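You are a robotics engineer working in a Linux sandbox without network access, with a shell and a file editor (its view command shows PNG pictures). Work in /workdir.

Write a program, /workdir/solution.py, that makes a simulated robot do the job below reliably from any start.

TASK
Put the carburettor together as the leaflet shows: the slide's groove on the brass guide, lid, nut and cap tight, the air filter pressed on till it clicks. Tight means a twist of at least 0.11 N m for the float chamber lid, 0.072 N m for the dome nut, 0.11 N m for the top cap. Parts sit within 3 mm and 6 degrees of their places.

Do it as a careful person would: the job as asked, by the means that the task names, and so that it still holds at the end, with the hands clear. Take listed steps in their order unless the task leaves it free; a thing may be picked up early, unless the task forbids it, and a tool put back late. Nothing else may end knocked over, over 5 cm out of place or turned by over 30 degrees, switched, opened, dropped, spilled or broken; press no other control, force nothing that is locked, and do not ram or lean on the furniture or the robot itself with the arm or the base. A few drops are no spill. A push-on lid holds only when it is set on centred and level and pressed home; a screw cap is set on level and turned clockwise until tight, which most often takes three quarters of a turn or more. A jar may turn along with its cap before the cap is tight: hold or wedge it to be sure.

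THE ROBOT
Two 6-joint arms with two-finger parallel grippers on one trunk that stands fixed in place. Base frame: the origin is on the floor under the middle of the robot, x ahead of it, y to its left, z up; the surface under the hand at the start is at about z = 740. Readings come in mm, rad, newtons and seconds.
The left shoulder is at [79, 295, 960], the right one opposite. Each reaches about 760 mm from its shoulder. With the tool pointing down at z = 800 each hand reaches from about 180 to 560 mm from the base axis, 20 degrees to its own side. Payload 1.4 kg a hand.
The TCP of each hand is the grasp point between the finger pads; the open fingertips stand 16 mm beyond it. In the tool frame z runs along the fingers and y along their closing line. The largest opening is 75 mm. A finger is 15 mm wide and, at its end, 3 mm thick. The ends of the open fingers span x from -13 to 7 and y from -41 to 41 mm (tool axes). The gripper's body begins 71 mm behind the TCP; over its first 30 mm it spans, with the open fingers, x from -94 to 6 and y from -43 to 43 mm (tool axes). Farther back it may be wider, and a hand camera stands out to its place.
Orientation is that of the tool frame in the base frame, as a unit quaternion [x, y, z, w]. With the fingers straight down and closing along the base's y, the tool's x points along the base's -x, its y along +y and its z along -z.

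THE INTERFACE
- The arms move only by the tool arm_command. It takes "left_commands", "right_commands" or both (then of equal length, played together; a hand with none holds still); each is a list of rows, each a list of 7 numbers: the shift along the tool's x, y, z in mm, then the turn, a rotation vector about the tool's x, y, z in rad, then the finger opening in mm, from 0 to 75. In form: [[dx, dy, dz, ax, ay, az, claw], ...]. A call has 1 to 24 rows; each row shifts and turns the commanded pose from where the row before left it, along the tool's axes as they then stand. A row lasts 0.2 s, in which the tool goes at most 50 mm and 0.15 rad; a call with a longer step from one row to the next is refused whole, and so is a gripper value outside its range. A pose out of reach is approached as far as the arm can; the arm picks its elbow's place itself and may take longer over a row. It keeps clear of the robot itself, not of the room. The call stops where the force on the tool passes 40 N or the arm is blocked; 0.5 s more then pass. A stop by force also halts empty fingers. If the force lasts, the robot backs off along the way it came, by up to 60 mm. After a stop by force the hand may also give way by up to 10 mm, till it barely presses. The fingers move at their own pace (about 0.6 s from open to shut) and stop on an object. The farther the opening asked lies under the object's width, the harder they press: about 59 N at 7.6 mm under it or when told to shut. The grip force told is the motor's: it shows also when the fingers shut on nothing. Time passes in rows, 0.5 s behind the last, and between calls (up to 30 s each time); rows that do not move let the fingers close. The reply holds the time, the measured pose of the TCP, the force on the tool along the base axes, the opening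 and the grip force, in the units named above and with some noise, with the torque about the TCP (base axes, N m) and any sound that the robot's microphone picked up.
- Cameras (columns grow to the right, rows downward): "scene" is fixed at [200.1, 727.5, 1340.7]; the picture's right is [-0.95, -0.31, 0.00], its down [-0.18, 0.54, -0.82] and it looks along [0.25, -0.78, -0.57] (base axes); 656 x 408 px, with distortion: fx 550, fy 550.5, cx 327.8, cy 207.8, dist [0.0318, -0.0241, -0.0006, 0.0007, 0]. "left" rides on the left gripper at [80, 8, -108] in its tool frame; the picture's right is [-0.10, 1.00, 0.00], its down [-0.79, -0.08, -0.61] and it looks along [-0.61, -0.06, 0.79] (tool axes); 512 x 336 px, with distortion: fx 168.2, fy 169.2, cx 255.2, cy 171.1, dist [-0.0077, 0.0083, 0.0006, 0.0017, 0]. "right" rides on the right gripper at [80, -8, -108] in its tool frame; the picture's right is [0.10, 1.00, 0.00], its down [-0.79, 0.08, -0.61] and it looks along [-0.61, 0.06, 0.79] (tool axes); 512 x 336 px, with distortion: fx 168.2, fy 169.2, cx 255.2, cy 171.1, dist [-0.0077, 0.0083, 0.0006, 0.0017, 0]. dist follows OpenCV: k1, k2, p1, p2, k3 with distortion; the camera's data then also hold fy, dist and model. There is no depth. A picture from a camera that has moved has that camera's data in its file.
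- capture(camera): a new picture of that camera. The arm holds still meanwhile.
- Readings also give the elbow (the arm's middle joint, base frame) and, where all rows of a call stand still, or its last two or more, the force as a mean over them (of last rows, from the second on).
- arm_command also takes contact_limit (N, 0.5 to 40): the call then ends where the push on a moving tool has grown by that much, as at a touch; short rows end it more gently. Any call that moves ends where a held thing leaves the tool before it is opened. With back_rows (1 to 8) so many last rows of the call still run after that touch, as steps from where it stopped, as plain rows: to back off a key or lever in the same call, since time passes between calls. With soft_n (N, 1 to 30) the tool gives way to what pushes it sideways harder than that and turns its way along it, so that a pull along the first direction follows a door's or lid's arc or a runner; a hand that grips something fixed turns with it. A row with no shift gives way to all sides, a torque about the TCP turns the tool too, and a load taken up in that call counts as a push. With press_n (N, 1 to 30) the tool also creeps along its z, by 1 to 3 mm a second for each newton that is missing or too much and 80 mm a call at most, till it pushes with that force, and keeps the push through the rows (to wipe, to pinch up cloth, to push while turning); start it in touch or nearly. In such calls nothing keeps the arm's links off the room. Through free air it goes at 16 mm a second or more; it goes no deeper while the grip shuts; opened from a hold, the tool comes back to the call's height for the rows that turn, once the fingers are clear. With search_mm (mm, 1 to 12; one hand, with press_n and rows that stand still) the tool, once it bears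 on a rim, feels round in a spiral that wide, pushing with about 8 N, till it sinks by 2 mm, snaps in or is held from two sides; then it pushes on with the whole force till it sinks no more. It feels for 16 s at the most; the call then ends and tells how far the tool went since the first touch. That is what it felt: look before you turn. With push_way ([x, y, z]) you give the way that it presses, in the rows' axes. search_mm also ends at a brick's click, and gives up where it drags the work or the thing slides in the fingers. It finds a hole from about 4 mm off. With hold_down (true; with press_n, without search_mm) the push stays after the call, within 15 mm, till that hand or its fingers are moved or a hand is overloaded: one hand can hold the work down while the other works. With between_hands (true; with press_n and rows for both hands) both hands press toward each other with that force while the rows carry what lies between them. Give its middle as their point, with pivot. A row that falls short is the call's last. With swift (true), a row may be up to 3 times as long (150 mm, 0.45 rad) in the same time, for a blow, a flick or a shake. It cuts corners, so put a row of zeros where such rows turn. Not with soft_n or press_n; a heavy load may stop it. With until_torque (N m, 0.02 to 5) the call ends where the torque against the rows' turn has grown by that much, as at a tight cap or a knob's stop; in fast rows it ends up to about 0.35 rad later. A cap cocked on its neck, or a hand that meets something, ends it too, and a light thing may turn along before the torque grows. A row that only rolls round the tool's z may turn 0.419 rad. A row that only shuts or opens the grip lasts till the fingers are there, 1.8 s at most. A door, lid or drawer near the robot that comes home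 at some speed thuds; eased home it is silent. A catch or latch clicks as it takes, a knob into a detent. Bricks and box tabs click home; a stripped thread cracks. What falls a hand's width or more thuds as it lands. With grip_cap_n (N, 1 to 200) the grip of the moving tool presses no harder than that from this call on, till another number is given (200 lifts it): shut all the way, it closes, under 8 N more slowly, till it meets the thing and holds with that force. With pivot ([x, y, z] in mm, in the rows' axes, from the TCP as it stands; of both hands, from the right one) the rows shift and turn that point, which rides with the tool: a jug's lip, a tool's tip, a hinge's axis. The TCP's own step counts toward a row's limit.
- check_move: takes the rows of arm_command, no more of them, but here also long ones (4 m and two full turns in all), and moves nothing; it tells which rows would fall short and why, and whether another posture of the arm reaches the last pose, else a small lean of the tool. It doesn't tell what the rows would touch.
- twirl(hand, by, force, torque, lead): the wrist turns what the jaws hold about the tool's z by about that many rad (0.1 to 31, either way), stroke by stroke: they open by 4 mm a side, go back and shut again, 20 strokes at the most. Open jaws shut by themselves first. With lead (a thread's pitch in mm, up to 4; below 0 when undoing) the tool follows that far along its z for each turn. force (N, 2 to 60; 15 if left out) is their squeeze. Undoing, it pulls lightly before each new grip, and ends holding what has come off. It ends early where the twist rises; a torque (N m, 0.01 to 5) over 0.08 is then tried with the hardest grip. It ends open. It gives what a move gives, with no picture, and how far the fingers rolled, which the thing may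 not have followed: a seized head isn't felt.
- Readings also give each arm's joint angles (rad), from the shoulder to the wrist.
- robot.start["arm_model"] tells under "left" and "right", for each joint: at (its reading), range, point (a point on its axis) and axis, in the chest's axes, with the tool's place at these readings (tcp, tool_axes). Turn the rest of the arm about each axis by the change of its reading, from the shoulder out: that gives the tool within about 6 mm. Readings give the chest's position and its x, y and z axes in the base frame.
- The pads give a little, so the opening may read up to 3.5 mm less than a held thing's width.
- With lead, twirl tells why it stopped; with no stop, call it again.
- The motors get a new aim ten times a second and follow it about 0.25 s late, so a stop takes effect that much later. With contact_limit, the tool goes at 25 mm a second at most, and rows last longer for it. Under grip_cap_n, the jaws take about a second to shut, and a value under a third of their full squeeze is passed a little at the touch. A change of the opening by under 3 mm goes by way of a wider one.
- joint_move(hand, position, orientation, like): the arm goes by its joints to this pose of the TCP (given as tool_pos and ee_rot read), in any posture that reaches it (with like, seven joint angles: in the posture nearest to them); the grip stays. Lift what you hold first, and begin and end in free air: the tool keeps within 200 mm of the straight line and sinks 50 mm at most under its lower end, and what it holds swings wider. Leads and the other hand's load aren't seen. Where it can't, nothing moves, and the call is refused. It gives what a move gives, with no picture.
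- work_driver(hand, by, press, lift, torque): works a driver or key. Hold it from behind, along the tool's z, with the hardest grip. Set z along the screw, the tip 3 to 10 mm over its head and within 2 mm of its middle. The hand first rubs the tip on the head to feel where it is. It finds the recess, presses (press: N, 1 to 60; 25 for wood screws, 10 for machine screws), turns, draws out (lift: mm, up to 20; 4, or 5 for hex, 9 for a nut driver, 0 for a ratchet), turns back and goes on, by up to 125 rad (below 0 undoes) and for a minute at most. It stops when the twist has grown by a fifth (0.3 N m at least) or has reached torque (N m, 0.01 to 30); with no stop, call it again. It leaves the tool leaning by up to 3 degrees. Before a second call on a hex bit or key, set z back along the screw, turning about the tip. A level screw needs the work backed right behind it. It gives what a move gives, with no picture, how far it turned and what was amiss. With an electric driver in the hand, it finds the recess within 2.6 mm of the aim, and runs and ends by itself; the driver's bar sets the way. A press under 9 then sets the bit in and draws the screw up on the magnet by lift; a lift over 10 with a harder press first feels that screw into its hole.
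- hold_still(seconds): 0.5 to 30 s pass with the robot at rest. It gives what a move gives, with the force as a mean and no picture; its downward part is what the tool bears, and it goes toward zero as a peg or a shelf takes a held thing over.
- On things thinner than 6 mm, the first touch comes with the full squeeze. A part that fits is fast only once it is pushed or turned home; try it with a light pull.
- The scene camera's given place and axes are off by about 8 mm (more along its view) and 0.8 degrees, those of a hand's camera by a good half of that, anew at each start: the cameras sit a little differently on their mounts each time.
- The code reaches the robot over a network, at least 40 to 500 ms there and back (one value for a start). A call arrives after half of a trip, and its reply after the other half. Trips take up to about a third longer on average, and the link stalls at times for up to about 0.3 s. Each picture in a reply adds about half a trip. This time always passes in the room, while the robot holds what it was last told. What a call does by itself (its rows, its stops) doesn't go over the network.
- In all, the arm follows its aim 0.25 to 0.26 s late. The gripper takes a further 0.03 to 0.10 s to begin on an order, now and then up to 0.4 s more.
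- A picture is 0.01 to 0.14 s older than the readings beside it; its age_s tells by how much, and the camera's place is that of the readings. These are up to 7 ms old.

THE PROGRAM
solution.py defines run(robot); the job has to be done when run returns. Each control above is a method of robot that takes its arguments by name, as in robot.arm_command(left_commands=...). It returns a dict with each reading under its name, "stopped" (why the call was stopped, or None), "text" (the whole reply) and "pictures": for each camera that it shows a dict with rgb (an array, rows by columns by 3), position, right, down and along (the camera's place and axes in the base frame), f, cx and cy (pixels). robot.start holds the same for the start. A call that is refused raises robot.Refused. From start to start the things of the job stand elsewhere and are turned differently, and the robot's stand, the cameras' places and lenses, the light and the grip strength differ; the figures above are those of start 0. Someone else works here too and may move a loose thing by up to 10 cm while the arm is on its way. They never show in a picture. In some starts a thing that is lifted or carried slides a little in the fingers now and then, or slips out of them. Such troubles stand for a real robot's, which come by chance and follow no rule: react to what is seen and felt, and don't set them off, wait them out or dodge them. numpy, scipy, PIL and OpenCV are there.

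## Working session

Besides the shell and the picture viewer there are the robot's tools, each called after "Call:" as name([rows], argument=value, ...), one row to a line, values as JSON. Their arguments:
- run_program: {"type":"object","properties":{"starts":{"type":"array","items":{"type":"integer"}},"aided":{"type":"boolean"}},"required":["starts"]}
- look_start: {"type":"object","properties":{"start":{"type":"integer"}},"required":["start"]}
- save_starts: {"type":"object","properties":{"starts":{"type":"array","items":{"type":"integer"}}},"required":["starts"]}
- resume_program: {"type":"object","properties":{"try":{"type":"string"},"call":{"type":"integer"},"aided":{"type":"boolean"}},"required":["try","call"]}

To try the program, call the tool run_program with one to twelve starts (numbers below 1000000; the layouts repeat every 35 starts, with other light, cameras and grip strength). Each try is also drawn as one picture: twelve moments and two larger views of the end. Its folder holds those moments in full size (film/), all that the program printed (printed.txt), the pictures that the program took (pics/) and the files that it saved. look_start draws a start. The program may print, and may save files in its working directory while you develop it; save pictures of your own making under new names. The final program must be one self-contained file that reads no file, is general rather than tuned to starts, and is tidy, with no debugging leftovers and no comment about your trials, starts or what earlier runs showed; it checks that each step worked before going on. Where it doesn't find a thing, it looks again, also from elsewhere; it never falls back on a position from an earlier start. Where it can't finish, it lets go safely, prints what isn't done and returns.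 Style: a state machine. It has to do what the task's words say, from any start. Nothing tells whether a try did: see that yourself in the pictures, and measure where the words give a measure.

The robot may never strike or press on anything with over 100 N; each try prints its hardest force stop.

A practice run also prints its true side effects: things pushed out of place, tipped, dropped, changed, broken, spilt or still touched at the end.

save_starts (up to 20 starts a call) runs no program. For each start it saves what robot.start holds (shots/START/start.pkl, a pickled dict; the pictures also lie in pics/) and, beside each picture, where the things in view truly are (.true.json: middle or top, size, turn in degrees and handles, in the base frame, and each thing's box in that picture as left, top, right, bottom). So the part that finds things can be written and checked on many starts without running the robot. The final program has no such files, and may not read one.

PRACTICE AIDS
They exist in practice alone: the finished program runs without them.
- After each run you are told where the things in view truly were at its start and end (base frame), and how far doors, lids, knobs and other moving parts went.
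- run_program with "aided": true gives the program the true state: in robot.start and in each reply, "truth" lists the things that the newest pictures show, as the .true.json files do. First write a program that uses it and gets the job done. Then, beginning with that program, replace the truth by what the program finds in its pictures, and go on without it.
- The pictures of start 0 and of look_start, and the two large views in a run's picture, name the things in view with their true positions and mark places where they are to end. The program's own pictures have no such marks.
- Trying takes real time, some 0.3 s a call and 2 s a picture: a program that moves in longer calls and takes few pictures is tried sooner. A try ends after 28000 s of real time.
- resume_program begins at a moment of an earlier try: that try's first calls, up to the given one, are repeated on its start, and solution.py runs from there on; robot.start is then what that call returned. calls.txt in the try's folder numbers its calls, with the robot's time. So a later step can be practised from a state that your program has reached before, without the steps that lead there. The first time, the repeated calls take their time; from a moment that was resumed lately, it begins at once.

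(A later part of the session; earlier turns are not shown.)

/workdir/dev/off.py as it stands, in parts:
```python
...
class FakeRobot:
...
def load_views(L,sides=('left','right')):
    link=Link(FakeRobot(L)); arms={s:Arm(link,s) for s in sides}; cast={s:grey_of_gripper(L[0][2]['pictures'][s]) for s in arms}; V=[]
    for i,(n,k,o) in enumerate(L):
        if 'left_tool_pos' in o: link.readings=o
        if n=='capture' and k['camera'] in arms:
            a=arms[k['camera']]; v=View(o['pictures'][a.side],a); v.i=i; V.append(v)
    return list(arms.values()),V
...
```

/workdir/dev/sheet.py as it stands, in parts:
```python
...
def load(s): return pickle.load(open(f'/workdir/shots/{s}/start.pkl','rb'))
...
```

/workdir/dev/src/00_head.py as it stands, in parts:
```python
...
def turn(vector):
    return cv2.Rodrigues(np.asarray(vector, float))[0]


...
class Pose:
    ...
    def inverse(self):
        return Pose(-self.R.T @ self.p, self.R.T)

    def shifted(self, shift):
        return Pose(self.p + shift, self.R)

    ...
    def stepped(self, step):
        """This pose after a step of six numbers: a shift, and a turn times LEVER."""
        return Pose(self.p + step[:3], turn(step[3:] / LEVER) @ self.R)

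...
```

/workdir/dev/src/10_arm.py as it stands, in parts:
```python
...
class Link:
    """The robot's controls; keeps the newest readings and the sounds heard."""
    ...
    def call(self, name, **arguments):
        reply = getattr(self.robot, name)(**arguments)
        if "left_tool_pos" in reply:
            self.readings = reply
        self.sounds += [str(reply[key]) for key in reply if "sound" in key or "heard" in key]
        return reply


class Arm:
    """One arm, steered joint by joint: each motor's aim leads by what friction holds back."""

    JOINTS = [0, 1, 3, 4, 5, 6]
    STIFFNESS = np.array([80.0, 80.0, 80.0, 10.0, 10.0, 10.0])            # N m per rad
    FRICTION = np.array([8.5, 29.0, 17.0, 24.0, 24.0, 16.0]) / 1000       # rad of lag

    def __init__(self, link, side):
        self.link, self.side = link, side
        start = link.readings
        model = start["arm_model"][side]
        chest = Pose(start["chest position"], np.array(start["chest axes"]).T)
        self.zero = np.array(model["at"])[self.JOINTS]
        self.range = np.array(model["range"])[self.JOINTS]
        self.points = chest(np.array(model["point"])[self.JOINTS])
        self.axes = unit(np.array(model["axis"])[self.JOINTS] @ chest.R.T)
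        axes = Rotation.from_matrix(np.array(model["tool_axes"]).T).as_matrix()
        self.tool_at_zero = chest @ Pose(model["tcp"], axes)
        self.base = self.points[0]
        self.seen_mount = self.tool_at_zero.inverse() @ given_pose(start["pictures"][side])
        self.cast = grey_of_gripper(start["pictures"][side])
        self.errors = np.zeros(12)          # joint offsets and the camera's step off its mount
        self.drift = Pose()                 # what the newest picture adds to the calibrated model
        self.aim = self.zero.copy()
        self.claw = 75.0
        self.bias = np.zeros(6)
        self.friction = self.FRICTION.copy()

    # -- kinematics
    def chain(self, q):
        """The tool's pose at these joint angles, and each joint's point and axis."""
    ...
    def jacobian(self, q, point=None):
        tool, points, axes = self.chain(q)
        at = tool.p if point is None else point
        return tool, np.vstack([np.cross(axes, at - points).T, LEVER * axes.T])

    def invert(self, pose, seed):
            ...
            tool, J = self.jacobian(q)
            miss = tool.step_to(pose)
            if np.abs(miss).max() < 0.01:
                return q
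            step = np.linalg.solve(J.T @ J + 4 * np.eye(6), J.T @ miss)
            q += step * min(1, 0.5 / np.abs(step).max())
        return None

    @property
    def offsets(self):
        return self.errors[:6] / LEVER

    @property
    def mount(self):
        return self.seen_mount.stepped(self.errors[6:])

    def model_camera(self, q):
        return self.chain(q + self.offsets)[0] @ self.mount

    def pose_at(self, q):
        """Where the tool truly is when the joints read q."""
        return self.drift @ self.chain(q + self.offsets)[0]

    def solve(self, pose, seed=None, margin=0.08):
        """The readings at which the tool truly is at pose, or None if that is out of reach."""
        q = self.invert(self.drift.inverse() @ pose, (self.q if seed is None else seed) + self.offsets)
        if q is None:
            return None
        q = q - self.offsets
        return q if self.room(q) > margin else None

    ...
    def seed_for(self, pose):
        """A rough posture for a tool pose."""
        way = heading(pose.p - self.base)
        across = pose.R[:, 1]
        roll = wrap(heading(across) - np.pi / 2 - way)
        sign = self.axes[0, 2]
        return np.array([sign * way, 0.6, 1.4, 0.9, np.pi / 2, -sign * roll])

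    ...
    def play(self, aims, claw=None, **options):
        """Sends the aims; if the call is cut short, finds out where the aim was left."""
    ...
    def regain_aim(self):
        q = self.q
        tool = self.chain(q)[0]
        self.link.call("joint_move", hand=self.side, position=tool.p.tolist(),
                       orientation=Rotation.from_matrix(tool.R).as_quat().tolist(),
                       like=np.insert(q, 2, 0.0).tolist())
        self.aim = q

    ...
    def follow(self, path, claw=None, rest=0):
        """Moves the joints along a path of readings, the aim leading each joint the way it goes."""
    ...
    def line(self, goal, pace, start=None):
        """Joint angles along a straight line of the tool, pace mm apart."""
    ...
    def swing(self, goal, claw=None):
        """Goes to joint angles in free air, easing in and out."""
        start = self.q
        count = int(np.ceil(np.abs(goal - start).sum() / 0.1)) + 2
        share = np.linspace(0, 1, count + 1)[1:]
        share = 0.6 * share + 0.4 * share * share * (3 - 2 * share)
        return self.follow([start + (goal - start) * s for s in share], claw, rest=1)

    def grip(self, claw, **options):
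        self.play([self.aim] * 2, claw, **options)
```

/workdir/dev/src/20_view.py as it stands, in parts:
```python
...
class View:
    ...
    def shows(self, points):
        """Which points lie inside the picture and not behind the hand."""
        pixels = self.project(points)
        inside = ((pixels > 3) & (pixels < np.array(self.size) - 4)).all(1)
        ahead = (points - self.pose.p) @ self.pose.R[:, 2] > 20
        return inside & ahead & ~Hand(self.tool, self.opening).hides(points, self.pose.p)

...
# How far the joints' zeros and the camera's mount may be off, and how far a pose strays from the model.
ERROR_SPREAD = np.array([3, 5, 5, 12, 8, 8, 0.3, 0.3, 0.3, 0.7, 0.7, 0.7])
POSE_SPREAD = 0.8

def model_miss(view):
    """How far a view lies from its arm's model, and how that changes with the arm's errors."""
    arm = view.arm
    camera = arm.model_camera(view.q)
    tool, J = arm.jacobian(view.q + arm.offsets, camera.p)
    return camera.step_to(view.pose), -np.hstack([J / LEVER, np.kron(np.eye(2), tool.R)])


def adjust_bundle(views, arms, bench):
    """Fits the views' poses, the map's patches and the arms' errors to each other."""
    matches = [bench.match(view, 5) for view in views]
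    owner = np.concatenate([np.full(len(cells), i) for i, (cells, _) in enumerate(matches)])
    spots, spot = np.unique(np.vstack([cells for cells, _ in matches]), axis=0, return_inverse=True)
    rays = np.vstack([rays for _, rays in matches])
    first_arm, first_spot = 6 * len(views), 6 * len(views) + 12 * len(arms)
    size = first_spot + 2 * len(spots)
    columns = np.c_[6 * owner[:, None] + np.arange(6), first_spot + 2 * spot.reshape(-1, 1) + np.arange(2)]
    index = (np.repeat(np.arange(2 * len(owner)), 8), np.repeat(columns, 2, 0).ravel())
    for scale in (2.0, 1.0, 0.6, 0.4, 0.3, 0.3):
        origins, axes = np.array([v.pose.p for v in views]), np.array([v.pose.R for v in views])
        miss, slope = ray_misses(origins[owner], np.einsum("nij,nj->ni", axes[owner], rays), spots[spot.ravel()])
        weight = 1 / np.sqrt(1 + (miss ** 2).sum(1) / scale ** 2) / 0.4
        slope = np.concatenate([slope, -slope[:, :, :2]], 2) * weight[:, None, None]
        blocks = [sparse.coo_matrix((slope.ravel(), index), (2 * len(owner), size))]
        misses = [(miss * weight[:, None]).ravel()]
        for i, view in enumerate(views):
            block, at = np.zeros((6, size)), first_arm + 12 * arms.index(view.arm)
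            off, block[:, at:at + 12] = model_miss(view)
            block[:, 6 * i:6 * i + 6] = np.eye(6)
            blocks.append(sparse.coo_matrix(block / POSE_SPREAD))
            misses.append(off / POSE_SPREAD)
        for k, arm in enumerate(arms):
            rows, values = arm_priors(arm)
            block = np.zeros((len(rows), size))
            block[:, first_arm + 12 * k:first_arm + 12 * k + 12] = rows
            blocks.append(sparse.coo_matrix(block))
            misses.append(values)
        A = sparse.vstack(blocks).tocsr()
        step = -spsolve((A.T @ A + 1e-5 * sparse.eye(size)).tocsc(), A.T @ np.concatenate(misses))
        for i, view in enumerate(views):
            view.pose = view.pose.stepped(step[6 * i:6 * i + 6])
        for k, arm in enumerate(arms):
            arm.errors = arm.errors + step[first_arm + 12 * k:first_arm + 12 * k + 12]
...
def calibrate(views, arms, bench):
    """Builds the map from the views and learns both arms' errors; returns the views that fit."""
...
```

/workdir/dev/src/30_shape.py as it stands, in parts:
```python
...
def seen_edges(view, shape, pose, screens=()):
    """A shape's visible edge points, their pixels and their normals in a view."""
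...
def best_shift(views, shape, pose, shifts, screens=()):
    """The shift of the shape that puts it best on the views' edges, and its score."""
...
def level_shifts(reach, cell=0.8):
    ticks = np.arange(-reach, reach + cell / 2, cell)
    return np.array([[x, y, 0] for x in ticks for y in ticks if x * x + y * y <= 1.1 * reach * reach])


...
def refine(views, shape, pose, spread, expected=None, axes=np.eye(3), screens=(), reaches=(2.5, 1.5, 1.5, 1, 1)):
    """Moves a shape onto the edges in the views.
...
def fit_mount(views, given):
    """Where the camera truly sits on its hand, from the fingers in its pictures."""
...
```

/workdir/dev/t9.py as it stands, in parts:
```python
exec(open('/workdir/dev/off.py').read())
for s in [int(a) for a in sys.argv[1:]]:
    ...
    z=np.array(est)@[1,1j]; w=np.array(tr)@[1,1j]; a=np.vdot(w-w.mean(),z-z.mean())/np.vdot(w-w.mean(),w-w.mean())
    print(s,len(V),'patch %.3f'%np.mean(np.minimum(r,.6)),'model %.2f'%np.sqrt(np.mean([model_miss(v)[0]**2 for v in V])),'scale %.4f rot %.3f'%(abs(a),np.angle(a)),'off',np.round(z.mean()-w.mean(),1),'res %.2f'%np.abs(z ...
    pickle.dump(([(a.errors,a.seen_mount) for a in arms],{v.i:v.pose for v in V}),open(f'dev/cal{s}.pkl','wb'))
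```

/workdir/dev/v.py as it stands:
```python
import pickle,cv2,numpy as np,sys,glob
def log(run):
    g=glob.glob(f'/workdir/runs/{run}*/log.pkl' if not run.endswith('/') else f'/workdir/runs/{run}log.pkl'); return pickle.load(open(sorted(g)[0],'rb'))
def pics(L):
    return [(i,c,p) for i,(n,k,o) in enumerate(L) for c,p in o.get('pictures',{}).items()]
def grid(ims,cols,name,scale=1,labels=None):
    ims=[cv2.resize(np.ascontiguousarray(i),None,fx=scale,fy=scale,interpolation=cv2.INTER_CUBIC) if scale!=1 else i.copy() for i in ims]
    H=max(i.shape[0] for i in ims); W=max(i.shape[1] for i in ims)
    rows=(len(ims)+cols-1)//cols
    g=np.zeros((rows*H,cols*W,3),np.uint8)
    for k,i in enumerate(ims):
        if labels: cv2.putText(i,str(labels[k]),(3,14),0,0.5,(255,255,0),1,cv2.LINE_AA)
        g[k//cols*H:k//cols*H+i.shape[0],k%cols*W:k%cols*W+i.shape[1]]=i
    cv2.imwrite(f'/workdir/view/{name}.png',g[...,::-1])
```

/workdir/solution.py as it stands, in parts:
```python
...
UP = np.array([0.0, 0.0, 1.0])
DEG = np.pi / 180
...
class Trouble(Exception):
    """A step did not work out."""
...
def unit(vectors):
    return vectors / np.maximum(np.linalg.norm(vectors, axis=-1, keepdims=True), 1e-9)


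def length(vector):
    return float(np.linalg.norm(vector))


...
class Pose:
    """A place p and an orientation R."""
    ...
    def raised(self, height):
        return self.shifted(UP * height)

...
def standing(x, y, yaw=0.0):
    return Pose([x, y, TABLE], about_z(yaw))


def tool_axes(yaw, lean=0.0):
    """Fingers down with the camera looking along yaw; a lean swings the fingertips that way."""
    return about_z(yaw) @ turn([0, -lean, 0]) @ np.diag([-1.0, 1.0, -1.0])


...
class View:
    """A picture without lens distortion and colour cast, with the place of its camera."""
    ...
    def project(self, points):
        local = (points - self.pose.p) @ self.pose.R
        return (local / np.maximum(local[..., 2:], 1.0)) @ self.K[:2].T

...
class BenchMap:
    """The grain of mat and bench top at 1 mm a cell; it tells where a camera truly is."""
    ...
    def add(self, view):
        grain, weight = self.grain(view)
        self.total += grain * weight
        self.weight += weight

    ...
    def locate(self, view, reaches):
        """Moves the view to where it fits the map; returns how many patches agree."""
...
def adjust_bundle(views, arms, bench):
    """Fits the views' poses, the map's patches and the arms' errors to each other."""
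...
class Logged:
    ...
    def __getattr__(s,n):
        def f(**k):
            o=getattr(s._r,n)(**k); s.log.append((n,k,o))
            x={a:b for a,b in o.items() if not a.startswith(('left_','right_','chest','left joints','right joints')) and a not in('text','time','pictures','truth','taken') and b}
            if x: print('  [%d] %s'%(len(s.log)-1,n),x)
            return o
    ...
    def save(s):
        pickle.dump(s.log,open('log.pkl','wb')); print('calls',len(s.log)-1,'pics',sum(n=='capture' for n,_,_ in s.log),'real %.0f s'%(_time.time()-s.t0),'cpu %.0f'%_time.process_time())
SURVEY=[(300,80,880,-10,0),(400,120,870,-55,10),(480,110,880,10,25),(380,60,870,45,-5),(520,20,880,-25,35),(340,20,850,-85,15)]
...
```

```bash
cd /workdir && python - <<'E'
s=open('dev/src/10_arm.py').read()
s=s.replace("""    FRICTION = np.array([8.5, 29.0, 17.0, 24.0, 24.0, 16.0]) / 1000       # rad of lag
""","""    FRICTION = np.array([12.0, 31.0, 17.0, 25.5, 27.0, 16.0]) / 1000      # rad of lag, play included
    PLAY = np.array([3.6, 2.0, 0.0, 1.5, 3.0, 0.0]) / 1000                # rad that a link lags its motor
""")
s=s.replace("self.errors = np.zeros(12)          # joint offsets and the camera's step off its mount","self.errors = np.zeros(15)          # joint offsets, the camera's step off its mount, the base's shift")
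s=s.replace("""        self.friction = self.FRICTION.copy()
""","").replace("self.friction","self.FRICTION")
s=s.replace("self.seen_mount.stepped(self.errors[6:])","self.seen_mount.stepped(self.errors[6:12])")
s=s.replace("return self.chain(q + self.offsets)[0] @ self.mount","return self.model_tool(q) @ self.mount")
s=s.replace("    def model_camera(self, q):","    def model_tool(self, q):\n        return self.chain(q + self.offsets)[0].shifted(self.errors[12:])\n\n    def model_camera(self, q):")
s=s.replace("return self.drift @ self.chain(q + self.offsets)[0]","return self.drift @ self.model_tool(q)")
s=s.replace("q = self.invert(self.drift.inverse() @ pose, (self.q if seed is None else seed) + self.offsets)","pose = (self.drift.inverse() @ pose).shifted(-self.errors[12:])\n        q = self.invert(pose, (self.q if seed is None else seed) + self.offsets)")
s=s.replace('''    @property
    def q(self):
        """The joint readings''','''    @property
    def motors(self):
        """The joint readings''')
s=s.replace('''    @property
    def pose(self):''','''    @property
    def q(self):
        """The joint angles behind the gears' play."""
        motors = self.motors
        return motors - self.PLAY * np.clip((self.aim - motors - self.bias) / (0.5 * self.FRICTION), -1, 1)

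    @property
    def pose(self):''')
s=s.replace("""        q = self.q
        tool = self.chain(q)[0]
        self.link.call("joint_move\"""","""        q = self.motors
        tool = self.chain(q)[0]
        self.link.call("joint_move\"""")
open('dev/src/10_arm.py','w').write(s)
s=open('dev/src/20_view.py').read()
s=s.replace("ERROR_SPREAD = np.array([3, 5, 5, 12, 8, 8, 0.3, 0.3, 0.3, 0.7, 0.7, 0.7])\nPOSE_SPREAD = 0.8","ERROR_SPREAD = np.array([1.5, 1.5, 2, 8, 4, 8, 0.3, 0.3, 0.3, 0.7, 0.7, 0.7, 9, 2.5, 3])\nERRORS, POSE_SPREAD = len(ERROR_SPREAD), 0.5")
s=s.replace("tool, J = arm.jacobian(view.q + arm.offsets, camera.p)","tool, J = arm.jacobian(view.q + arm.offsets, camera.p - arm.errors[12:])")
s=s.replace("np.kron(np.eye(2), tool.R)])","np.kron(np.eye(2), tool.R), np.eye(6, 3)])")
s=s.replace("12 * len(arms)","ERRORS * len(arms)").replace("12 * arms.index","ERRORS * arms.index").replace("at:at + 12]","at:at + ERRORS]").replace("first_arm + 12 * k:first_arm + 12 * k + 12","first_arm + ERRORS * k:first_arm + ERRORS * (k + 1)")
open('dev/src/20_view.py','w').write(s)
s=open('dev/off.py').read()
s=s.replace("        if 'left_tool_pos' in o: link.readings=o\n","        if 'left_tool_pos' in o: link.readings=o\n        if 'aim' in o: arms[[x[:-9] for x in k if x.endswith('_commands')][0]].aim=o['aim']\n")
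open('dev/off.py','w').write(s)
E
sed -i "s/arms\[0\].errors\[6:\].round(1),arms\[1\].errors\[6:\].round(1)/arms[0].errors[9:].round(1),arms[1].errors[9:].round(1)/" dev/t9.py
(python dev/t9.py 0 1 9 13 17 19 > /tmp/o1 2>&1 &  python dev/t9.py 16 20 21 23 31 33 > /tmp/o2 2>&1; wait; cat /tmp/o1 /tmp/o2)
```

```text
0 12 patch 0.170 model 0.35 scale 1.0036 rot -0.002 off (6.4+0.3j) res 0.46 dz [ 0.18 -0.23  0.13  0.52  0.42 -0.6 ] m [  0.2  -0.1   0.2 -10.5   2.6  -0.3] [-0.5 -0.5 -0.4 10.5 -2.6 -0.7]
1 12 patch 0.204 model 0.36 scale 1.0028 rot -0.002 off (16.9+0.3j) res 0.48 dz [ 0.03 -0.15  0.14  0.44  0.52  0.03] m [ 0.3 -0.1  0.3  5.5 -0.5 -0.3] [ 0.1  0.2 -0.6 -5.5  0.5  0. ]
9 12 patch 0.174 model 0.29 scale 1.0060 rot -0.004 off (2.9-1.7j) res 0.39 dz [ 0.28 -0.29 -0.04  0.27  0.39 -0.83] m [ 0.7 -0.6  0.2  4.6  1.3  0.6] [-0.1 -0.5 -0.4 -4.6 -1.3  0.9]
13 12 patch 0.174 model 0.36 scale 1.0029 rot 0.008 off (6.4+3.6j) res 0.40 dz [ 0.05 -0.02  0.19  0.58  0.27 -0.39] m [-0.  -0.1  0.4 10.7 -1.1 -0.8] [ -0.1  -0.1  -0.4 -10.7   1.1   0.5]
17 12 patch 0.194 model 0.41 scale 1.0065 rot -0.002 off (11.6-1.8j) res 0.36 dz [ 0.23 -0.45  0.03  0.36  0.33 -0.38] m [ 0.3 -0.1 -0.1 -1.2  1.8 -0.1] [ 0.2  0.6 -0.5  1.3 -1.8  0.4]
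19 12 patch 0.175 model 0.30 scale 1.0037 rot -0.004 off (-6.7-1.7j) res 0.39 dz [ 0.01  0.01  0.21  0.53  0.23 -0.09] m [ 1.3  0.3 -0.1  8.4 -0.1  0.1] [-0.6 -0.1 -0.4 -8.4  0.1 -0.6]
16 12 patch 0.187 model 0.31 scale 1.0084 rot -0.008 off (-10.3-6.1j) res 0.34 dz [ 0.53 -0.23  0.16  0.68  0.33 -0.34] m [-0.  -0.   0.3  2.5  2.7 -0.5] [-0.2  0.7 -0.6 -2.5 -2.7 -0.4]
20 12 patch 0.177 model 0.36 scale 1.0075 rot -0.002 off (-5.1-0.4j) res 0.37 dz [ 0.15  0.02  0.35  0.09 -0.01 -0.14] m [-0.1 -0.5  0.6  1.2  1.6 -1.2] [-0.6  0.3 -0.5 -1.2 -1.6  0.1]
21 12 patch 0.168 model 0.38 scale 1.0028 rot 0.001 off (-4.1-1.4j) res 0.54 dz [ 0.05 -0.13  0.22  0.16  0.49 -0.38] m [ 0.8  0.7  0.4  0.3  1.7 -0.7] [-0.6  0.9 -0.4 -0.3 -1.7  0.2]
23 12 patch 0.181 model 0.28 scale 1.0054 rot 0.002 off (5.5+1.7j) res 0.26 dz [ 0.09 -0.29 -0.03  0.53  0.4  -0.38] m [ 0.3 -0.4  0.4  1.3 -0.8  0.2] [-0.5 -0.5 -0.6 -1.4  0.8  0.6]
31 12 patch 0.212 model 0.32 scale 1.0037 rot 0.003 off (-1.5-1.1j) res 0.20 dz [ 0.08  0.14 -0.02  0.76  1.02 -0.49] m [ 0.6 -0.8  0.1  1.9  2.4 -1.3] [-0.3 -0.8 -0.5 -1.9 -2.4 -0.1]
33 12 patch 0.194 model 0.36 scale 1.0052 rot -0.004 off (1.3-0.2j) res 0.28 dz [ 0.24  0.5   0.25  0.25  0.14 -0.33] m [ 0.8  0.   0.4  3.1  0.  -0.4] [-0.6 -0.3 -0.2 -3.1 -0.   0.7]
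```

```bash
cd /workdir && python - <<'E'
s=open('dev/src/10_arm.py').read()
s=s.replace('''    def grip(self, claw''','''    def glide(self, goal, pace=6.0, claw=None):
        """Moves the tool in a straight line."""
        path = self.line(goal, pace)
        if path is None:
            raise Trouble("a straight move is out of reach")
        return self.follow(path, claw, rest=1)

    def miss(self, goal, point=(0, 0, 0)):
        """The shift that takes a point of the tool to where it is at goal."""
        return goal(point) - self.pose(point)

    def land(self, goal, onward=-UP):
        """Backs every joint off a little and comes to goal with all of them sliding."""
        q = self.solve(goal, margin=0.0)
        if q is None:
            raise Trouble("a place is out of reach")
        J = self.jacobian(q)[1]
        way = np.linalg.solve(J, np.r_[onward, 0, 0, 0])
        back = 6 * way + np.where(way < 0, -1, 1) * np.maximum(0.014 - 6 * np.abs(way), 0)
        return self.follow([q - back * share for share in (1, 1, 0.5, 0)], rest=1)

    def grip(self, claw''')
open('dev/src/10_arm.py','w').write(s)
E
cat > dev/src/50_bench.py <<'E'
# ---------------------------------------------------------------- what the robot knows of the bench

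# Places of the left hand for the first pictures as (x, y, z, yaw, lean); the right hand mirrors them.
SURVEY = [(300, 80, 880, -10, 0), (400, 120, 870, -55, 10), (480, 110, 880, 10, 25),
          (380, 60, 870, 45, -5), (520, 20, 880, -25, 35), (340, 20, 850, -85, 15)]


class Bench:
    """The arms, the map and the places of the parts."""

    def __init__(self, robot):
        self.link = Link(robot)
        self.arms = [Arm(self.link, side) for side in ("left", "right")]
        self.map = BenchMap()
        self.views = []
        self.places = {}

    def capture(self, arm):
        return View(self.link.call("capture", camera=arm.side)["pictures"][arm.side], arm)

    def look(self, arm):
        """Takes a picture and corrects the arm's pose by the map."""
        view = self.capture(arm)
        view.located = self.map.locate(view, (8, 4))
        if view.located:
            arm.drift = view.pose @ arm.model_camera(view.q).inverse()
            self.map.add(view)
        return view

    def go(self, arm, pose, claw=None):
        arm.drift = Pose()
        q = arm.solve(pose, arm.seed_for(pose))
        if q is None:
            raise Trouble("out of reach")
        arm.swing(q, claw)

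    def park(self, arm):
        self.go(arm, Pose([230, np.sign(arm.base[1]) * 300, 980], tool_axes(0)))

    def survey(self):
        self.park(self.arms[1])
        for arm in self.arms:
            side = np.sign(arm.base[1])
            for x, y, z, yaw, lean in SURVEY:
                self.go(arm, Pose([x, side * y, z], tool_axes(side * yaw * DEG, lean * DEG)))
                self.views.append(self.capture(arm))
            self.park(arm)
            arm.seen_mount = fit_mount(self.views[-len(SURVEY):], arm.seen_mount)
        self.views = calibrate(self.views, self.arms, self.map)
        adjust_bundle(self.views, self.arms, self.map)


E
cat > dev/devlog.py <<'E'
import pickle, time as _time, traceback, os, glob, json, sys
np.set_printoptions(precision=2, suppress=True, linewidth=170)
START=int(os.getcwd().split('start')[-1].split('_')[0])
class Logged:
    def __init__(s,robot,n0=0): s._r=robot; s.start=robot.start; s.Refused=robot.Refused; s.log=[('start',{},robot.start)]; s.t0=_time.time(); s.n0=n0
    def __getattr__(s,n):
        if n.startswith('__'): raise AttributeError(n)
        def f(**k):
            o=getattr(s._r,n)(**k); s.log.append((n,k,o))
            x={a:b for a,b in o.items() if not a.startswith(('left_','right_','chest','left joints','right joints')) and a not in('text','time','pictures','truth','taken') and b}
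            if x: print('  [%d] %s'%(s.n,n),x)
            return o
        return f
    @property
    def n(s): return s.n0+len(s.log)-1
    def save(s):
        pickle.dump(s.log,open('log.pkl','wb')); print('calls',s.n,'pics',sum(n=='capture' for n,_,_ in s.log),'real %.0f s'%(_time.time()-s.t0),'cpu %.0f'%_time.process_time())
class _P(pickle.Pickler):
    def persistent_id(s,o):
        if isinstance(o,Logged): return 'robot'
        if isinstance(o,type) and globals().get(o.__name__) is o and o.__module__==__name__: return 'c:'+o.__name__
class _U(pickle.Unpickler):
    def persistent_load(s,i): return s.robot if i=='robot' else globals()[i[2:]]
def checkpoint(B,name):
    r=B.link.robot; _P(open(f'ck_{name}.pkl','wb')).dump((r.n,B)); print('CHECKPOINT',name,'call',r.n)
def restore(robot,path):
    u=_U(open(path,'rb')); u.robot=robot; robot.n0,B=u.load(); return B
def truth0():
    T={}
    for f in glob.glob(f'/workdir/shots/{START%35}/pics/*.true.json'):
        for t in json.load(open(f))['things']: T[t['name'].split()[-1]]=t
    return T
def tpose(n,t): return standing(*t['centre'][:2],t['yaw']*DEG)@Pose({'body':[21,-4,0],'union':[7,0,0]}.get(n,[0,0,0]))
def near(V,X,n): return sorted([v for v in V if v.shows(np.array([X],float))[0]],key=lambda v:length(v.pose.p-X))[:n]
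def upright(v,X,half=30,px=8):
    X=np.array(X,float); a=X-v.pose.p; d=length(a); a/=d; r=unit(np.cross(a,UP)); dn=np.cross(a,r)
    u,w=np.meshgrid(np.arange(-half*px,half*px)/px,np.arange(-half*px,half*px)/px)
    uv=v.project(X+u[...,None]*r+w[...,None]*dn).astype(np.float32)
    im=cv2.remap(np.clip(255*(v.rgb/255)**.75,0,255).astype(np.uint8),uv,None,cv2.INTER_CUBIC)
    return im,lambda P:np.stack([(P-v.pose.p)@r,(P-v.pose.p)@dn],-1)/((P-v.pose.p)@a)[...,None]*d*px+half*px
_snaps=[0]
def snap(v,X,things=(),label='',half=50):
    im,pr=upright(v,X,half,200/half)
    for k,(shape,pose) in enumerate(things):
        for p in pr(pose(seen_edges(v,shape,pose)[0])):
            if np.abs(p).max()<1e4: cv2.circle(im,tuple(int(c) for c in np.round(p*16)),10,[(0,255,255),(255,255,0),(255,0,255)][k%3],-1,cv2.LINE_AA,4)
    cv2.putText(im,f'{_snaps[0]} {label}',(3,14),0,.5,(255,255,0),1,cv2.LINE_AA); cv2.imwrite('snap%03d.jpg'%_snaps[0],im[:400,:400,::-1]); _snaps[0]+=1
def from_truth(B):
    T=truth0(); off=np.zeros(3)
    for n in('filter','body','lid','float','cap','union','nut','slide','spring'):
        if n not in T: continue
        P=tpose(n,T[n]); W=near(B.views,P.p+[0,0,15],6)
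        Q,sc=best_shift(W,SHAPES[n],P.shifted(off),level_shifts(22 if n=='filter' else 5,1.1)); Q,sh=refine(W,SHAPES[n],Q,LEVEL_TURNED if n in('body','union') else LEVEL)
        if n=='filter': off=Q.p-P.p
        B.places[n]=Q; print(n,Q.p,Q.p-P.p,'%.2f %.2f'%(sc,sh))
def run(robot):
    robot=Logged(robot)
    try: main(robot)
    except Exception: traceback.print_exc(file=sys.stdout)
    finally: robot.save()
E
cat > dev/e5.py <<'E'
def main(robot):
    B=Bench(robot); B.survey(); from_truth(B); checkpoint(B,'survey')
    rng=np.random.default_rng(START)
    for a in B.arms:
        sg=np.sign(a.base[1])
        for x,y,z,yaw in[(400,60,880,0),(340,0,860,-60),(450,100,870,30)]:
            G=Pose([x,sg*y,z],tool_axes(sg*yaw*DEG)); B.go(a,G.raised(25)); print('swing',a.miss(G.raised(25)))
            a.glide(G); print('  glide',a.miss(G),1000*(a.solve(G)-a.q))
            for k in range(5):
                a.land(G); print('  land',a.miss(G),1000*(a.solve(G)-a.q),'bias',1000*a.bias)
            for k in range(4):
                H=G.raised(-4*(k+1)); a.glide(H,2.1); print('  down',a.miss(H),1000*(a.solve(H)-a.q))
        B.park(a)
E
cat > mk.sh <<'E'
#!/bin/bash
cd /workdir; cat dev/src/*.py dev/devlog.py dev/$1.py > solution.py; python -m py_compile solution.py && rm -rf __pycache__
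E
chmod +x mk.sh; ./mk.sh e5
```

```text
(no output)
```

Call:
run_program(starts=[0,9])

```text
start 0: the program ran to its end; ended at 258 s after 108 calls; force stops 0; side effects: none; picture: runs/008_start0/film.png
truly, at the start (base frame, mm): carburettor body middle [416.0, 129.0, 778.0], turned 180.0 degrees; brass float middle [384.0, -61.0, 758.0], turned 13.0 degrees; fuel union middle [295.0, 170.0, 745.0], turned 158.0 degrees; throttle slide middle [287.0, -36.0, 757.0], turned 119.0 degrees; slide spring middle [496.0, -111.0, 755.0], turned -169.0 degrees; float chamber lid middle [266.0, 62.0, 757.0], turned 159.0 degrees; dome nut middle [509.0, 177.0, 748.0], turned 75.0 degrees; top cap middle [523.0, -29.0, 754.0], turned -26.0 degrees; air filter middle [431.0, 10.0, 754.0], turned -180.0 degrees; sprocket middle [525.0, 390.0, 761.0], turned -70.0 degrees; wheel hub middle [525.0, 555.0, 768.0], turned -90.0 degrees
truly, at the end (base frame, mm): carburettor body middle [416.0, 129.0, 778.0], turned 180.0 degrees; brass float middle [384.0, -61.0, 758.0], turned 13.0 degrees; fuel union middle [295.0, 170.0, 745.0], turned 158.0 degrees; throttle slide middle [287.0, -36.0, 757.0], turned 119.0 degrees; slide spring middle [496.0, -111.0, 755.0], turned -169.0 degrees; float chamber lid middle [266.0, 62.0, 757.0], turned 159.0 degrees; dome nut middle [509.0, 177.0, 748.0], turned 75.0 degrees; top cap middle [523.0, -29.0, 754.0], turned -26.0 degrees; air filter middle [431.0, 10.0, 754.0], turned -180.0 degrees; sprocket middle [525.0, 390.0, 761.0], turned -70.0 degrees
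.6   6.52] bias [ 1.02  0.39 -9.92  6.78 -5.9  -0.19]
  land [ 0.32 -1.13  0.35] [-0.16 -0.77 -0.58  2.77  7.14  3.62] bias [  0.91  -0.15 -10.33   8.71  -5.9    2.34]
  land [ 1.03 -1.43  0.44] [ 0.27 -4.44  4.1  -3.75 10.98 -1.29] bias [ 1.1  -3.26 -7.45  6.08  1.86  1.43]
  land [ 0.45 -0.76 -1.1 ] [-1.21  4.1  -2.27  1.21  1.55 -3.52] bias [ 0.25 -3.26 -9.05  6.93  2.95  1.43]
  down [ 0.64 -0.58 -1.31] [-1.11  2.09  1.54 -3.64  1.52 -3.44]
  down [-0.12  0.23 -0.12] [ 1.23 -1.73  3.03 -3.21  1.4  -0.44]
  down [-1.22 -0.85 -1.4 ] [ 0.59 -1.24  8.16 -3.16  1.62 -0.49]
  down [-1.3  -0.8  -0.92] [ 0.76  1.19  2.43  2.81  1.53 -0.54]
swing [ 3.32 -0.06  2.27]
  glide [-4.19  1.15 -0.88] [ 7.28  2.    1.42  5.32 -4.67  4.5 ]
  land [ 0.89 -1.66 -0.86] [ -1.48  -0.39   4.59  -2.16   3.38 -13.55] bias [-4.88 -3.55 -7.62  2.98  5.32 -7.7 ]
  land [-2.5   0.32 -0.48] [ 3.33  2.03 -0.51  5.42 -2.59  7.5 ] bias [-2.17 -3.55 -8.    6.79  5.32 -2.46]
  land [ 1.31 -1.02  0.05] [-3.53 -1.3   1.79 -1.79 -0.61 -7.52] bias [-5.11 -4.46 -6.78  5.57  4.91 -7.72]
  land [ 0.2  -0.34 -0.6 ] [-1.45  1.02  0.79 -1.   -0.66  2.43] bias [-6.13 -3.75 -6.21  4.86  4.46 -7.72]
  land [-0.29 -0.19  1.08] [-0.68 -1.54 -1.62  3.96 -2.15  0.35] bias [-6.6  -4.83 -7.35  7.63  4.46 -7.48]
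  down [ 0.23 -0.11 -0.46] [-0.01 -4.16  8.35 -8.7   1.56  0.41]
  down [-0.36 -0.9  -1.4 ] [-1.05 -0.32  6.59 -4.19 -0.82 -0.5 ]
  down [-0.74 -1.96 -0.79] [-1.19 -1.57  6.98  0.19  1.23 -0.49]
  down [-0.08 -1.22  0.16] [-1.29 -2.9   4.72 -0.53  1.1  -0.48]
swing [-0.09  3.56  1.39]
  glide [-0.17 -2.77 -2.32] [-5.87  3.49  4.07 -0.41 -0.92 -3.73]
  land [-0.16 -0.27 -0.51] [-1.57  5.18 -5.99  6.03 -3.24 -1.76] bias [ -6.1   -4.83 -12.67   8.38   4.46  -6.44]
  land [-1.85  1.59 -1.77] [ 3.83  5.55 -1.37  3.35 -3.35 -0.63] bias [ -6.1   -4.83 -13.64  10.72   2.1   -6.89]
  land [-0.52  1.26 -1.8 ] [ 0.93  4.4   0.55 -1.53 -4.78  6.43] bias [ -5.45  -4.83 -13.22   9.63  -1.24  -2.39]
  land [-1.39  2.87 -1.65] [ 5.91  6.85 -4.3   2.67 -3.38  3.47] bias [  0.16  -4.83 -16.23  11.52  -3.6    0.04]
  land [ 2.34 -2.59  0.11] [-6.02 -1.87  1.69 -6.14  3.19 -7.78] bias [ -5.58  -6.14 -15.05   7.22  -3.6   -5.4 ]
  down [-1.45  2.68 -0.  ] [ 6.15  1.66 -2.41  3.26 -1.53  5.42]
  down [-0.84 -2.95 -2.66] [-5.88  3.89  5.11  0.54 -1.82 -5.68]
  down [-1.61  1.22 -2.54] [ 3.31  7.9  -2.44  3.53 -1.78  1.53]
  down [-2.43  1.69 -3.16] [ 5.07  8.61 -0.95  3.4  -1.8   1.33]
calls 108 pics 12 real 197 s cpu 12

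start 9: the program ran to its end; ended at 275 s after 108 calls; force stops 0; side effects: none; picture: runs/008_start9/film.png
truly, at the start (base frame, mm): carburettor body middle [414.0, -138.0, 778.0], turned -1.0 degrees; brass float middle [434.0, -56.0, 758.0], turned 71.0 degrees; fuel union middle [557.0, 75.0, 745.0], turned -97.0 degrees; throttle slide middle [617.0, -92.0, 757.0], turned -79.0 degrees; slide spring middle [600.0, -126.0, 755.0], turned -152.0 degrees; float chamber lid middle [528.0, -158.0, 757.0], turned -111.0 degrees; dome nut middle [412.0, 23.0, 748.0], turned -89.0 degrees; top cap middle [611.0, -229.0, 754.0], turned 55.0 degrees; air filter middle [564.0, -20.0, 754.0], turned 3.0 degrees
truly, at the end (base frame, mm): carburettor body middle [414.0, -138.0, 778.0], turned -1.0 degrees; brass float middle [434.0, -56.0, 758.0], turned 71.0 degrees; fuel union middle [557.0, 75.0, 745.0], turned -97.0 degrees; throttle slide middle [617.0, -92.0, 757.0], turned -79.0 degrees; slide spring middle [600.0, -126.0, 755.0], turned -152.0 degrees; float chamber lid middle [528.0, -158.0, 757.0], turned -111.0 degrees; dome nut middle [412.0, 23.0, 748.0], turned -89.0 degrees; top cap middle [611.0, -229.0, 754.0], turned 55.0 degrees; air filter middle [564.0, -20.0, 754.0], turned 3.0 degrees
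6 -2.84 -4.8 ]
  land [ 3.09 -1.72  3.07] [-4.99 -4.55 -6.27  2.54  7.49  6.35] bias [-2.41 -5.49 -3.81  4.84  2.41 -0.35]
  land [-0.99 -1.07 -0.87] [ 0.67 -5.15 12.23 -5.91  4.35  1.33] bias [-1.94 -9.06 -3.81  0.72  5.45  0.58]
  land [2.14 1.83 5.24] [  1.16  -0.68 -21.19  11.82  -0.95  -5.67] bias [ -1.13  -9.57 -18.59   9.02   4.79  -3.4 ]
  down [-2.92 -2.09 -2.69] [ 0.93 -0.45 13.01  0.53  4.13  1.4 ]
  down [-2.08  1.89 -2.12] [  0.15   3.18   4.95  -3.   -14.47   6.26]
  down [ 0.57 -1.62 -3.71] [-1.59  5.12  5.89 -6.9   6.35  1.38]
  down [ 0.7   0.32 -2.26] [-1.8   3.27  3.44 -8.19 -3.68  1.33]
swing [1.01 1.39 0.92]
  glide [ 0.48 -3.21 -5.06] [-3.94  7.96  8.51 -5.02  6.44  4.7 ]
  land [0.32 0.12 0.09] [  0.69   8.68 -14.41  12.39   2.1   -2.25] bias [-2.59 -9.57 -8.04  4.45  4.48 -4.51]
  land [-2.91 -0.33 -4.47] [ 3.25  8.95  4.43  0.22 -2.31  4.6 ] bias [-2.59 -9.57 -8.04  4.58  4.48 -4.51]
  land [-0.38 -1.07 -3.94] [ 0.13 10.37 -0.46  0.73  2.34 -2.29] bias [-2.49 -9.57 -8.36  5.09  6.12 -6.11]
  land [-2.32  2.8  -0.33] [  2.79  10.73 -16.85  13.15 -12.2    9.61] bias [ -0.37  -9.57 -20.15  14.45  -2.69   0.61]
  land [-0.34  1.58 -5.08] [ 1.88 13.96 -3.34 -5.54 -3.56 -1.32] bias [  0.95  -9.57 -22.49  10.57  -5.18  -0.31]
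  down [-2.46 -1.25 -7.66] [-0.02 16.64  4.57 -1.46 -7.61 -6.33]
  down [-0.78 -6.29 -7.89] [-4.35 13.31 13.03 -0.1  11.63  2.64]
  down [-2.5  -3.66 -6.72] [ -7.37  12.71   7.92   2.42 -14.26   2.6 ]
  down [ 1.25 -3.6  -5.39] [-4.18  8.    9.64 -8.19  9.79  0.57]
swing [ 1.07 -1.55 -8.33]
  glide [-1.83 -0.17 -1.92] [-0.4   9.4  -7.09 10.8  -5.29 -6.08]
  land [-0.26 -0.18 -4.4 ] [-1.9  12.01 -2.26 -1.12 -5.44 -5.07] bias [ -0.53  -2.63 -13.27   3.89  -8.09  -6.07]
  land [-2.43 -1.19 -5.01] [-0.16  7.27  8.36  0.26  1.59  6.01] bias [ -0.64  -2.63 -13.27   4.08  -6.98  -1.86]
  land [ 0.36 -0.66 -2.06] [  3.44   9.79 -10.55   7.02  13.48  -0.93] bias [ -0.64  -2.63 -20.65   8.99   2.93  -2.51]
  land [-2.79 -1.05 -7.29] [ 0.55  9.43 13.79 -6.35  0.73 -1.07] bias [ -0.25  -2.63 -20.65   4.55   3.44  -3.26]
  land [-4.28 -0.16 -7.09] [ -0.57   9.02  15.6   -3.29 -10.19   1.91] bias [ -0.66  -2.63 -20.65   2.24  -3.7   -1.92]
  down [-4.96 -4.32 -7.95] [-2.56  6.25 22.38 -1.71  4.75 -6.05]
  down [-3.41 -4.32 -3.92] [-3.28  2.6  12.    5.02  6.44 -5.96]
  down [-2.39 -0.15 -2.84] [-1.59  6.01  3.08  3.84 -8.58  1.95]
  down [ 1.67 -1.08 -1.98] [-1.14  7.05 -5.68 -0.42  7.48  3.86]
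calls 108 pics 12 real 210 s cpu 12
```

```bash
cd /workdir && cat > dev/t9.py <<'E'
exec(open('/workdir/dev/off.py').read())
def track(L):
    link=Link(FakeRobot(L)); arms={s:Arm(link,s) for s in('left','right')}; out={s:[] for s in arms}
    for i,(n,k,o) in enumerate(L):
        if 'left_tool_pos' in o: link.readings=o
        if n=='arm_command':
            for s,a in arms.items():
                if s+'_commands' in k:
                    P=a.chain(a.aim)[0]; A=[]
                    for r in k[s+'_commands']:
                        P=P@Pose(r[:3],turn(r[3:6])); a.aim=a.invert(P,a.aim); A.append(a.aim)
                    out[s].append((i,np.array(A),a.motors,o['time'],o))
    return out
if __name__=='__main__':
  np.set_printoptions(precision=0)
  for run in('008_start9/',):
    D=track(log(run))
    for s in('right',):
        for (_,A0,q0,t0,_),(i,A,q,t,o) in zip(D[s],D[s][1:]):
            f=lambda x:' '.join('%5.0f'%v for v in x*1000)
            print(i,len(A),'%4.1f'%(t-t0),'| first',f(A[0]-q0),'| dq',f(q-q0),'| lag',f(A[-1]-q))
E
python dev/t9.py; python - <<'E'
import sys; sys.path.insert(0,'/workdir/dev')
from v import *
L=log('008_start9/'); print(L[60][2]['text']); print(L[60][2].keys())
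E
```

```text
18 24 47.2 | first     5    37    -6   -27     3    11 | dq   606   600  -265  -310    -8   448 | lag     5    12   -10   -26    14    10
19 5  1.7 | first    27    33   -20   -37    15    26 | dq    77    62   -23   -46     2    60 | lag     4    23   -21   -19    13     7
21 20  4.9 | first   -19    27   -20   -21   -30   -23 | dq  -187    79  -109  -133   -75  -964 | lag    -8    22   -22   -18   -20   -20
23 22  5.4 | first    -8    24   -22   -19    33    11 | dq   -36    86  -162  -130   348  1040 | lag    -8    20   -14   -22    19    17
25 19  4.7 | first    16    21   -14    30   -33    16 | dq    46    24    14   358  -359   699 | lag     9    22    18    17   -20    18
27 24  5.7 | first     9    22   -16   -31    32   -15 | dq    59    88  -137  -560   171 -1107 | lag     5    26   -16   -31    14   -26
28 3  1.3 | first     7    29   -20   -48    19   -61 | dq     1     1    -4   -37     7   -75 | lag     7    30   -20   -27    16   -16
30 24  5.7 | first     8   -34    15    23   -35   -16 | dq   226  -199   364   243  -260  -777 | lag     4   -31    12    26   -23   -24
31 1  0.8 | first     4   -31    12    26   -23   -24 | dq    -0    -2     1     7    -4    -7 | lag     4   -29    11    19   -19   -17
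33 24  5.8 | first   -19   -30    12    20    32    15 | dq  -551  -503   212   414   136   465 | lag    -9   -24    19    20    17    17
34 13  3.2 | first   -34   -47    29    40    22    39 | dq  -245  -236   102   194    55   218 | lag   -12   -16    18    17    17    13
72 24 101.7 | first    -0    31    -4    17    17    23 | dq   398   729  -671    22   -35   389 | lag     3    25   -27   -11   -20     9
73 12  3.1 | first    22    58   -59   -11   -21    27 | dq   167   294  -281    -7   -12   157 | lag     2    30   -33    -6   -19     8
74 6  1.8 | first     2    30     5   -32    33   -23 | dq    -1     9    50  -114    26   -12 | lag     0    21    26   -29    16   -16
75 6  1.9 | first     3   -30    20    22    19   -18 | dq   -13    -1    21    -5   -28    10 | lag   -10    25    19   -23   -17    10
76 6  1.9 | first    13   -35   -14    26   -21   -21 | dq    -1    -7     2     0    26    -7 | lag    -6    27    17   -19    18    15
77 6  1.9 | first    -6   -35   -16    30    21    11 | dq    17     4     3     3   -22    -3 | lag     6    22    11   -18   -19   -14
78 6  1.9 | first   -18   -39   -21    32    32    16 | dq    -6     1   -18     8     3     5 | lag     7    18    25   -25   -17   -15
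79 6  1.9 | first   -18   -42   -21    28    35   -15 | dq    -0    -4    33   -18     5     7 | lag     8    19    -8   -11   -19    11
80 4  1.5 | first     7    19   -36   -15   -19   -19 | dq     0     2   -22    -3    -5    -7 | lag     8    19   -23   -14   -15   -18
81 6  1.9 | first     7    19     8   -15    35   -18 | dq     1    -1    20   -11    25    -5 | lag     7    22    13   -18    14   -12
82 6  1.8 | first     7    19    11   -15   -36    13 | dq     2     1    10   -10   -27     5 | lag     6    24    17   -22   -24    14
83 6  2.0 | first     6    19    11   -15    28    13 | dq    -0     5    13   -13    16     0 | lag     4    23    15   -23    19    14
84 16  3.8 | first     8    19   -20    30    19   -19 | dq   282    -7   -56    74     4  -766 | lag     5    16   -21    21    11   -19
85 7  2.1 | first     5    19    13   -28   -31   -19 | dq     0     5    63   -92   -20    -4 | lag     2    27    22   -30   -19   -14
86 7  2.1 | first    -8    -8     3    -4     7   -16 | dq    -4    -1    23   -17     4     7 | lag     6    28     5   -16   -19    11
87 7  2.1 | first    -6    -7   -10     8     8    -5 | dq    -3    -0   -19    12     4    -7 | lag     9    28    14   -19   -22    16
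88 7  2.1 | first    -5    -7    -6     6     6    -2 | dq     3    -1     5    -1    -5     7 | lag     6    30     9   -19   -17     9
89 6  1.8 | first     6   -43   -25    32   -18    10 | dq   -10    -0    16   -12    21   -12 | lag    -8    30    -8    -6    18   -12
90 6  2.1 | first    -9   -43   -37    41   -33   -15 | dq     8    -3   -14    19    -9    11 | lag    10    33    -6   -15    18    15
91 6  1.9 | first    10    23    -4   -17    17    15 | dq     2     1     2   -18     4     5 | lag     9    36    -1   -15    10     9
92 8  2.2 | first     9    19    -5   -14   -35   -16 | dq     4     7     1   -15   -25    -9 | lag     6    33     8   -15   -18   -14
93 9  2.5 | first     6    19    -5   -15    33   -14 | dq     0     4    15   -16    32     0 | lag     1    32     3   -12    13   -11
94 8  2.2 | first   -11    19     0   -13   -37   -11 | dq    -7     9     7    -3   -30     2 | lag   -12    27    10   -21   -22   -10
95 24  5.6 | first    -7    19   -34    38   -22    16 | dq  -447    23  -253   236     0  1126 | lag    -8    29   -20    17   -12    18
96 1  0.8 | first    -8    29   -20    17   -12    18 | dq    -0     0    -0     1     0     5 | lag    -8    29   -19    16   -12    13
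97 8  2.3 | first    -8    26    11   -30    29    13 | dq     0     8   108  -126    21     3 | lag    -8    36     3   -16    18     6
98 7  2.1 | first    -8    -0   -12     8    -8    -6 | dq     9    -3    -5    12     0    -1 | lag     7    38     3   -21    14     8
99 6  1.8 | first     8    26   -30    31   -38    10 | dq    -9     5   -11    -1    -7   -11 | lag    -9    33    12   -20    18   -16
100 7  2.1 | first    -9    -1    -9     6    17   -17 | dq     4    -3    19    -7   -18     7 | lag    11    36    -7   -13   -17    13
101 6  1.9 | first     8   -36   -37    36    33    13 | dq    -4     0   -24    13    13     0 | lag    -9    36    10   -21   -20   -20
102 7  2.0 | first    -9    -0   -13     5   -20   -19 | dq     8     0    -2    -3    17    -3 | lag     8    35    12   -23    17    15
103 8  2.3 | first     8    26    -3   -22   -34    14 | dq     2     5     5   -16   -21     8 | lag     5    32    19   -24   -23     8
104 8  2.3 | first     5    27     2   -25   -22     7 | dq    -1     6    22   -21    -2    -0 | lag     3    29     9   -18   -16     2
105 7  2.1 | first     3    26     5   -20    30   -18 | dq    -2    -1    20   -13    21    -8 | lag     2    32     8   -16    15   -16
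106 6  1.9 | first     2    26     7   -17   -36   -16 | dq    -1     2    20    -9   -22    -2 | lag     1    33     2   -17   -23   -12
107 24  5.5 | first   -14   -36     3    34   -23   -18 | dq  -257  -686   556   119    -2  -583 | lag    -8   -28    21    19   -16   -20
108 15  3.6 | first   -20   -61    49    24   -16   -48 | dq  -135  -378   314    61     4  -323 | lag   -11   -24    24    16   -17   -19
time: 160.3
left_tool_pos: [449.5, 96.7, 871.1]
left_ee_rot: [-0.242, 0.97, -0.013, 0.008]
left_ft_force: [0.2, -0.9, 3.2]
left_ft_torque: [0.13, 0.1, 0.09]
left_opening: 75.0
left_grasp_force: 0.0
left_joint angles: [0.4, 0.796, 0.0, 1.145, 1.173, 1.56, 0.888]
left_elbow: [251.8, 219.0, 1144.9]
right_tool_pos: [225.8, -304.2, 982.5]
right_ee_rot: [0.01, 1.0, -0.009, 0.004]
right_ft_force: [3.2, -0.7, -0.6]
right_ft_torque: [0.07, -0.13, 0.08]
right_opening: 75.0
right_grasp_force: 0.2
right_joint angles: [-0.01, -0.246, 0.0, 2.03, 1.351, 1.588, 0.01]
right_elbow: [16.0, -299.1, 1216.1]
left joints allow a turn about the tool's z of: [2.967, -1.047]
chest position: [-0.1, 0.1, 960.0]
chest axes: [[1.0, 0.0, 0.0], [0.0, 1.0, 0.0], [0.0, 0.0, 1.0]]
dict_keys(['stopped', 'text', 'time', 'left_tool_pos', 'left_ee_rot', 'left_ft_force', 'left_ft_torque', 'left_opening', 'left_grasp_force', 'left_joint angles', 'left_elbow', 'right_tool_pos', 'right_ee_rot', 'right_ft_force', 'right_ft_torque', 'right_opening', 'right_grasp_force', 'right_joint angles', 'right_elbow', "left joints allow a turn about the tool's z of", 'chest position', 'chest axes', 'pictures'])
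```

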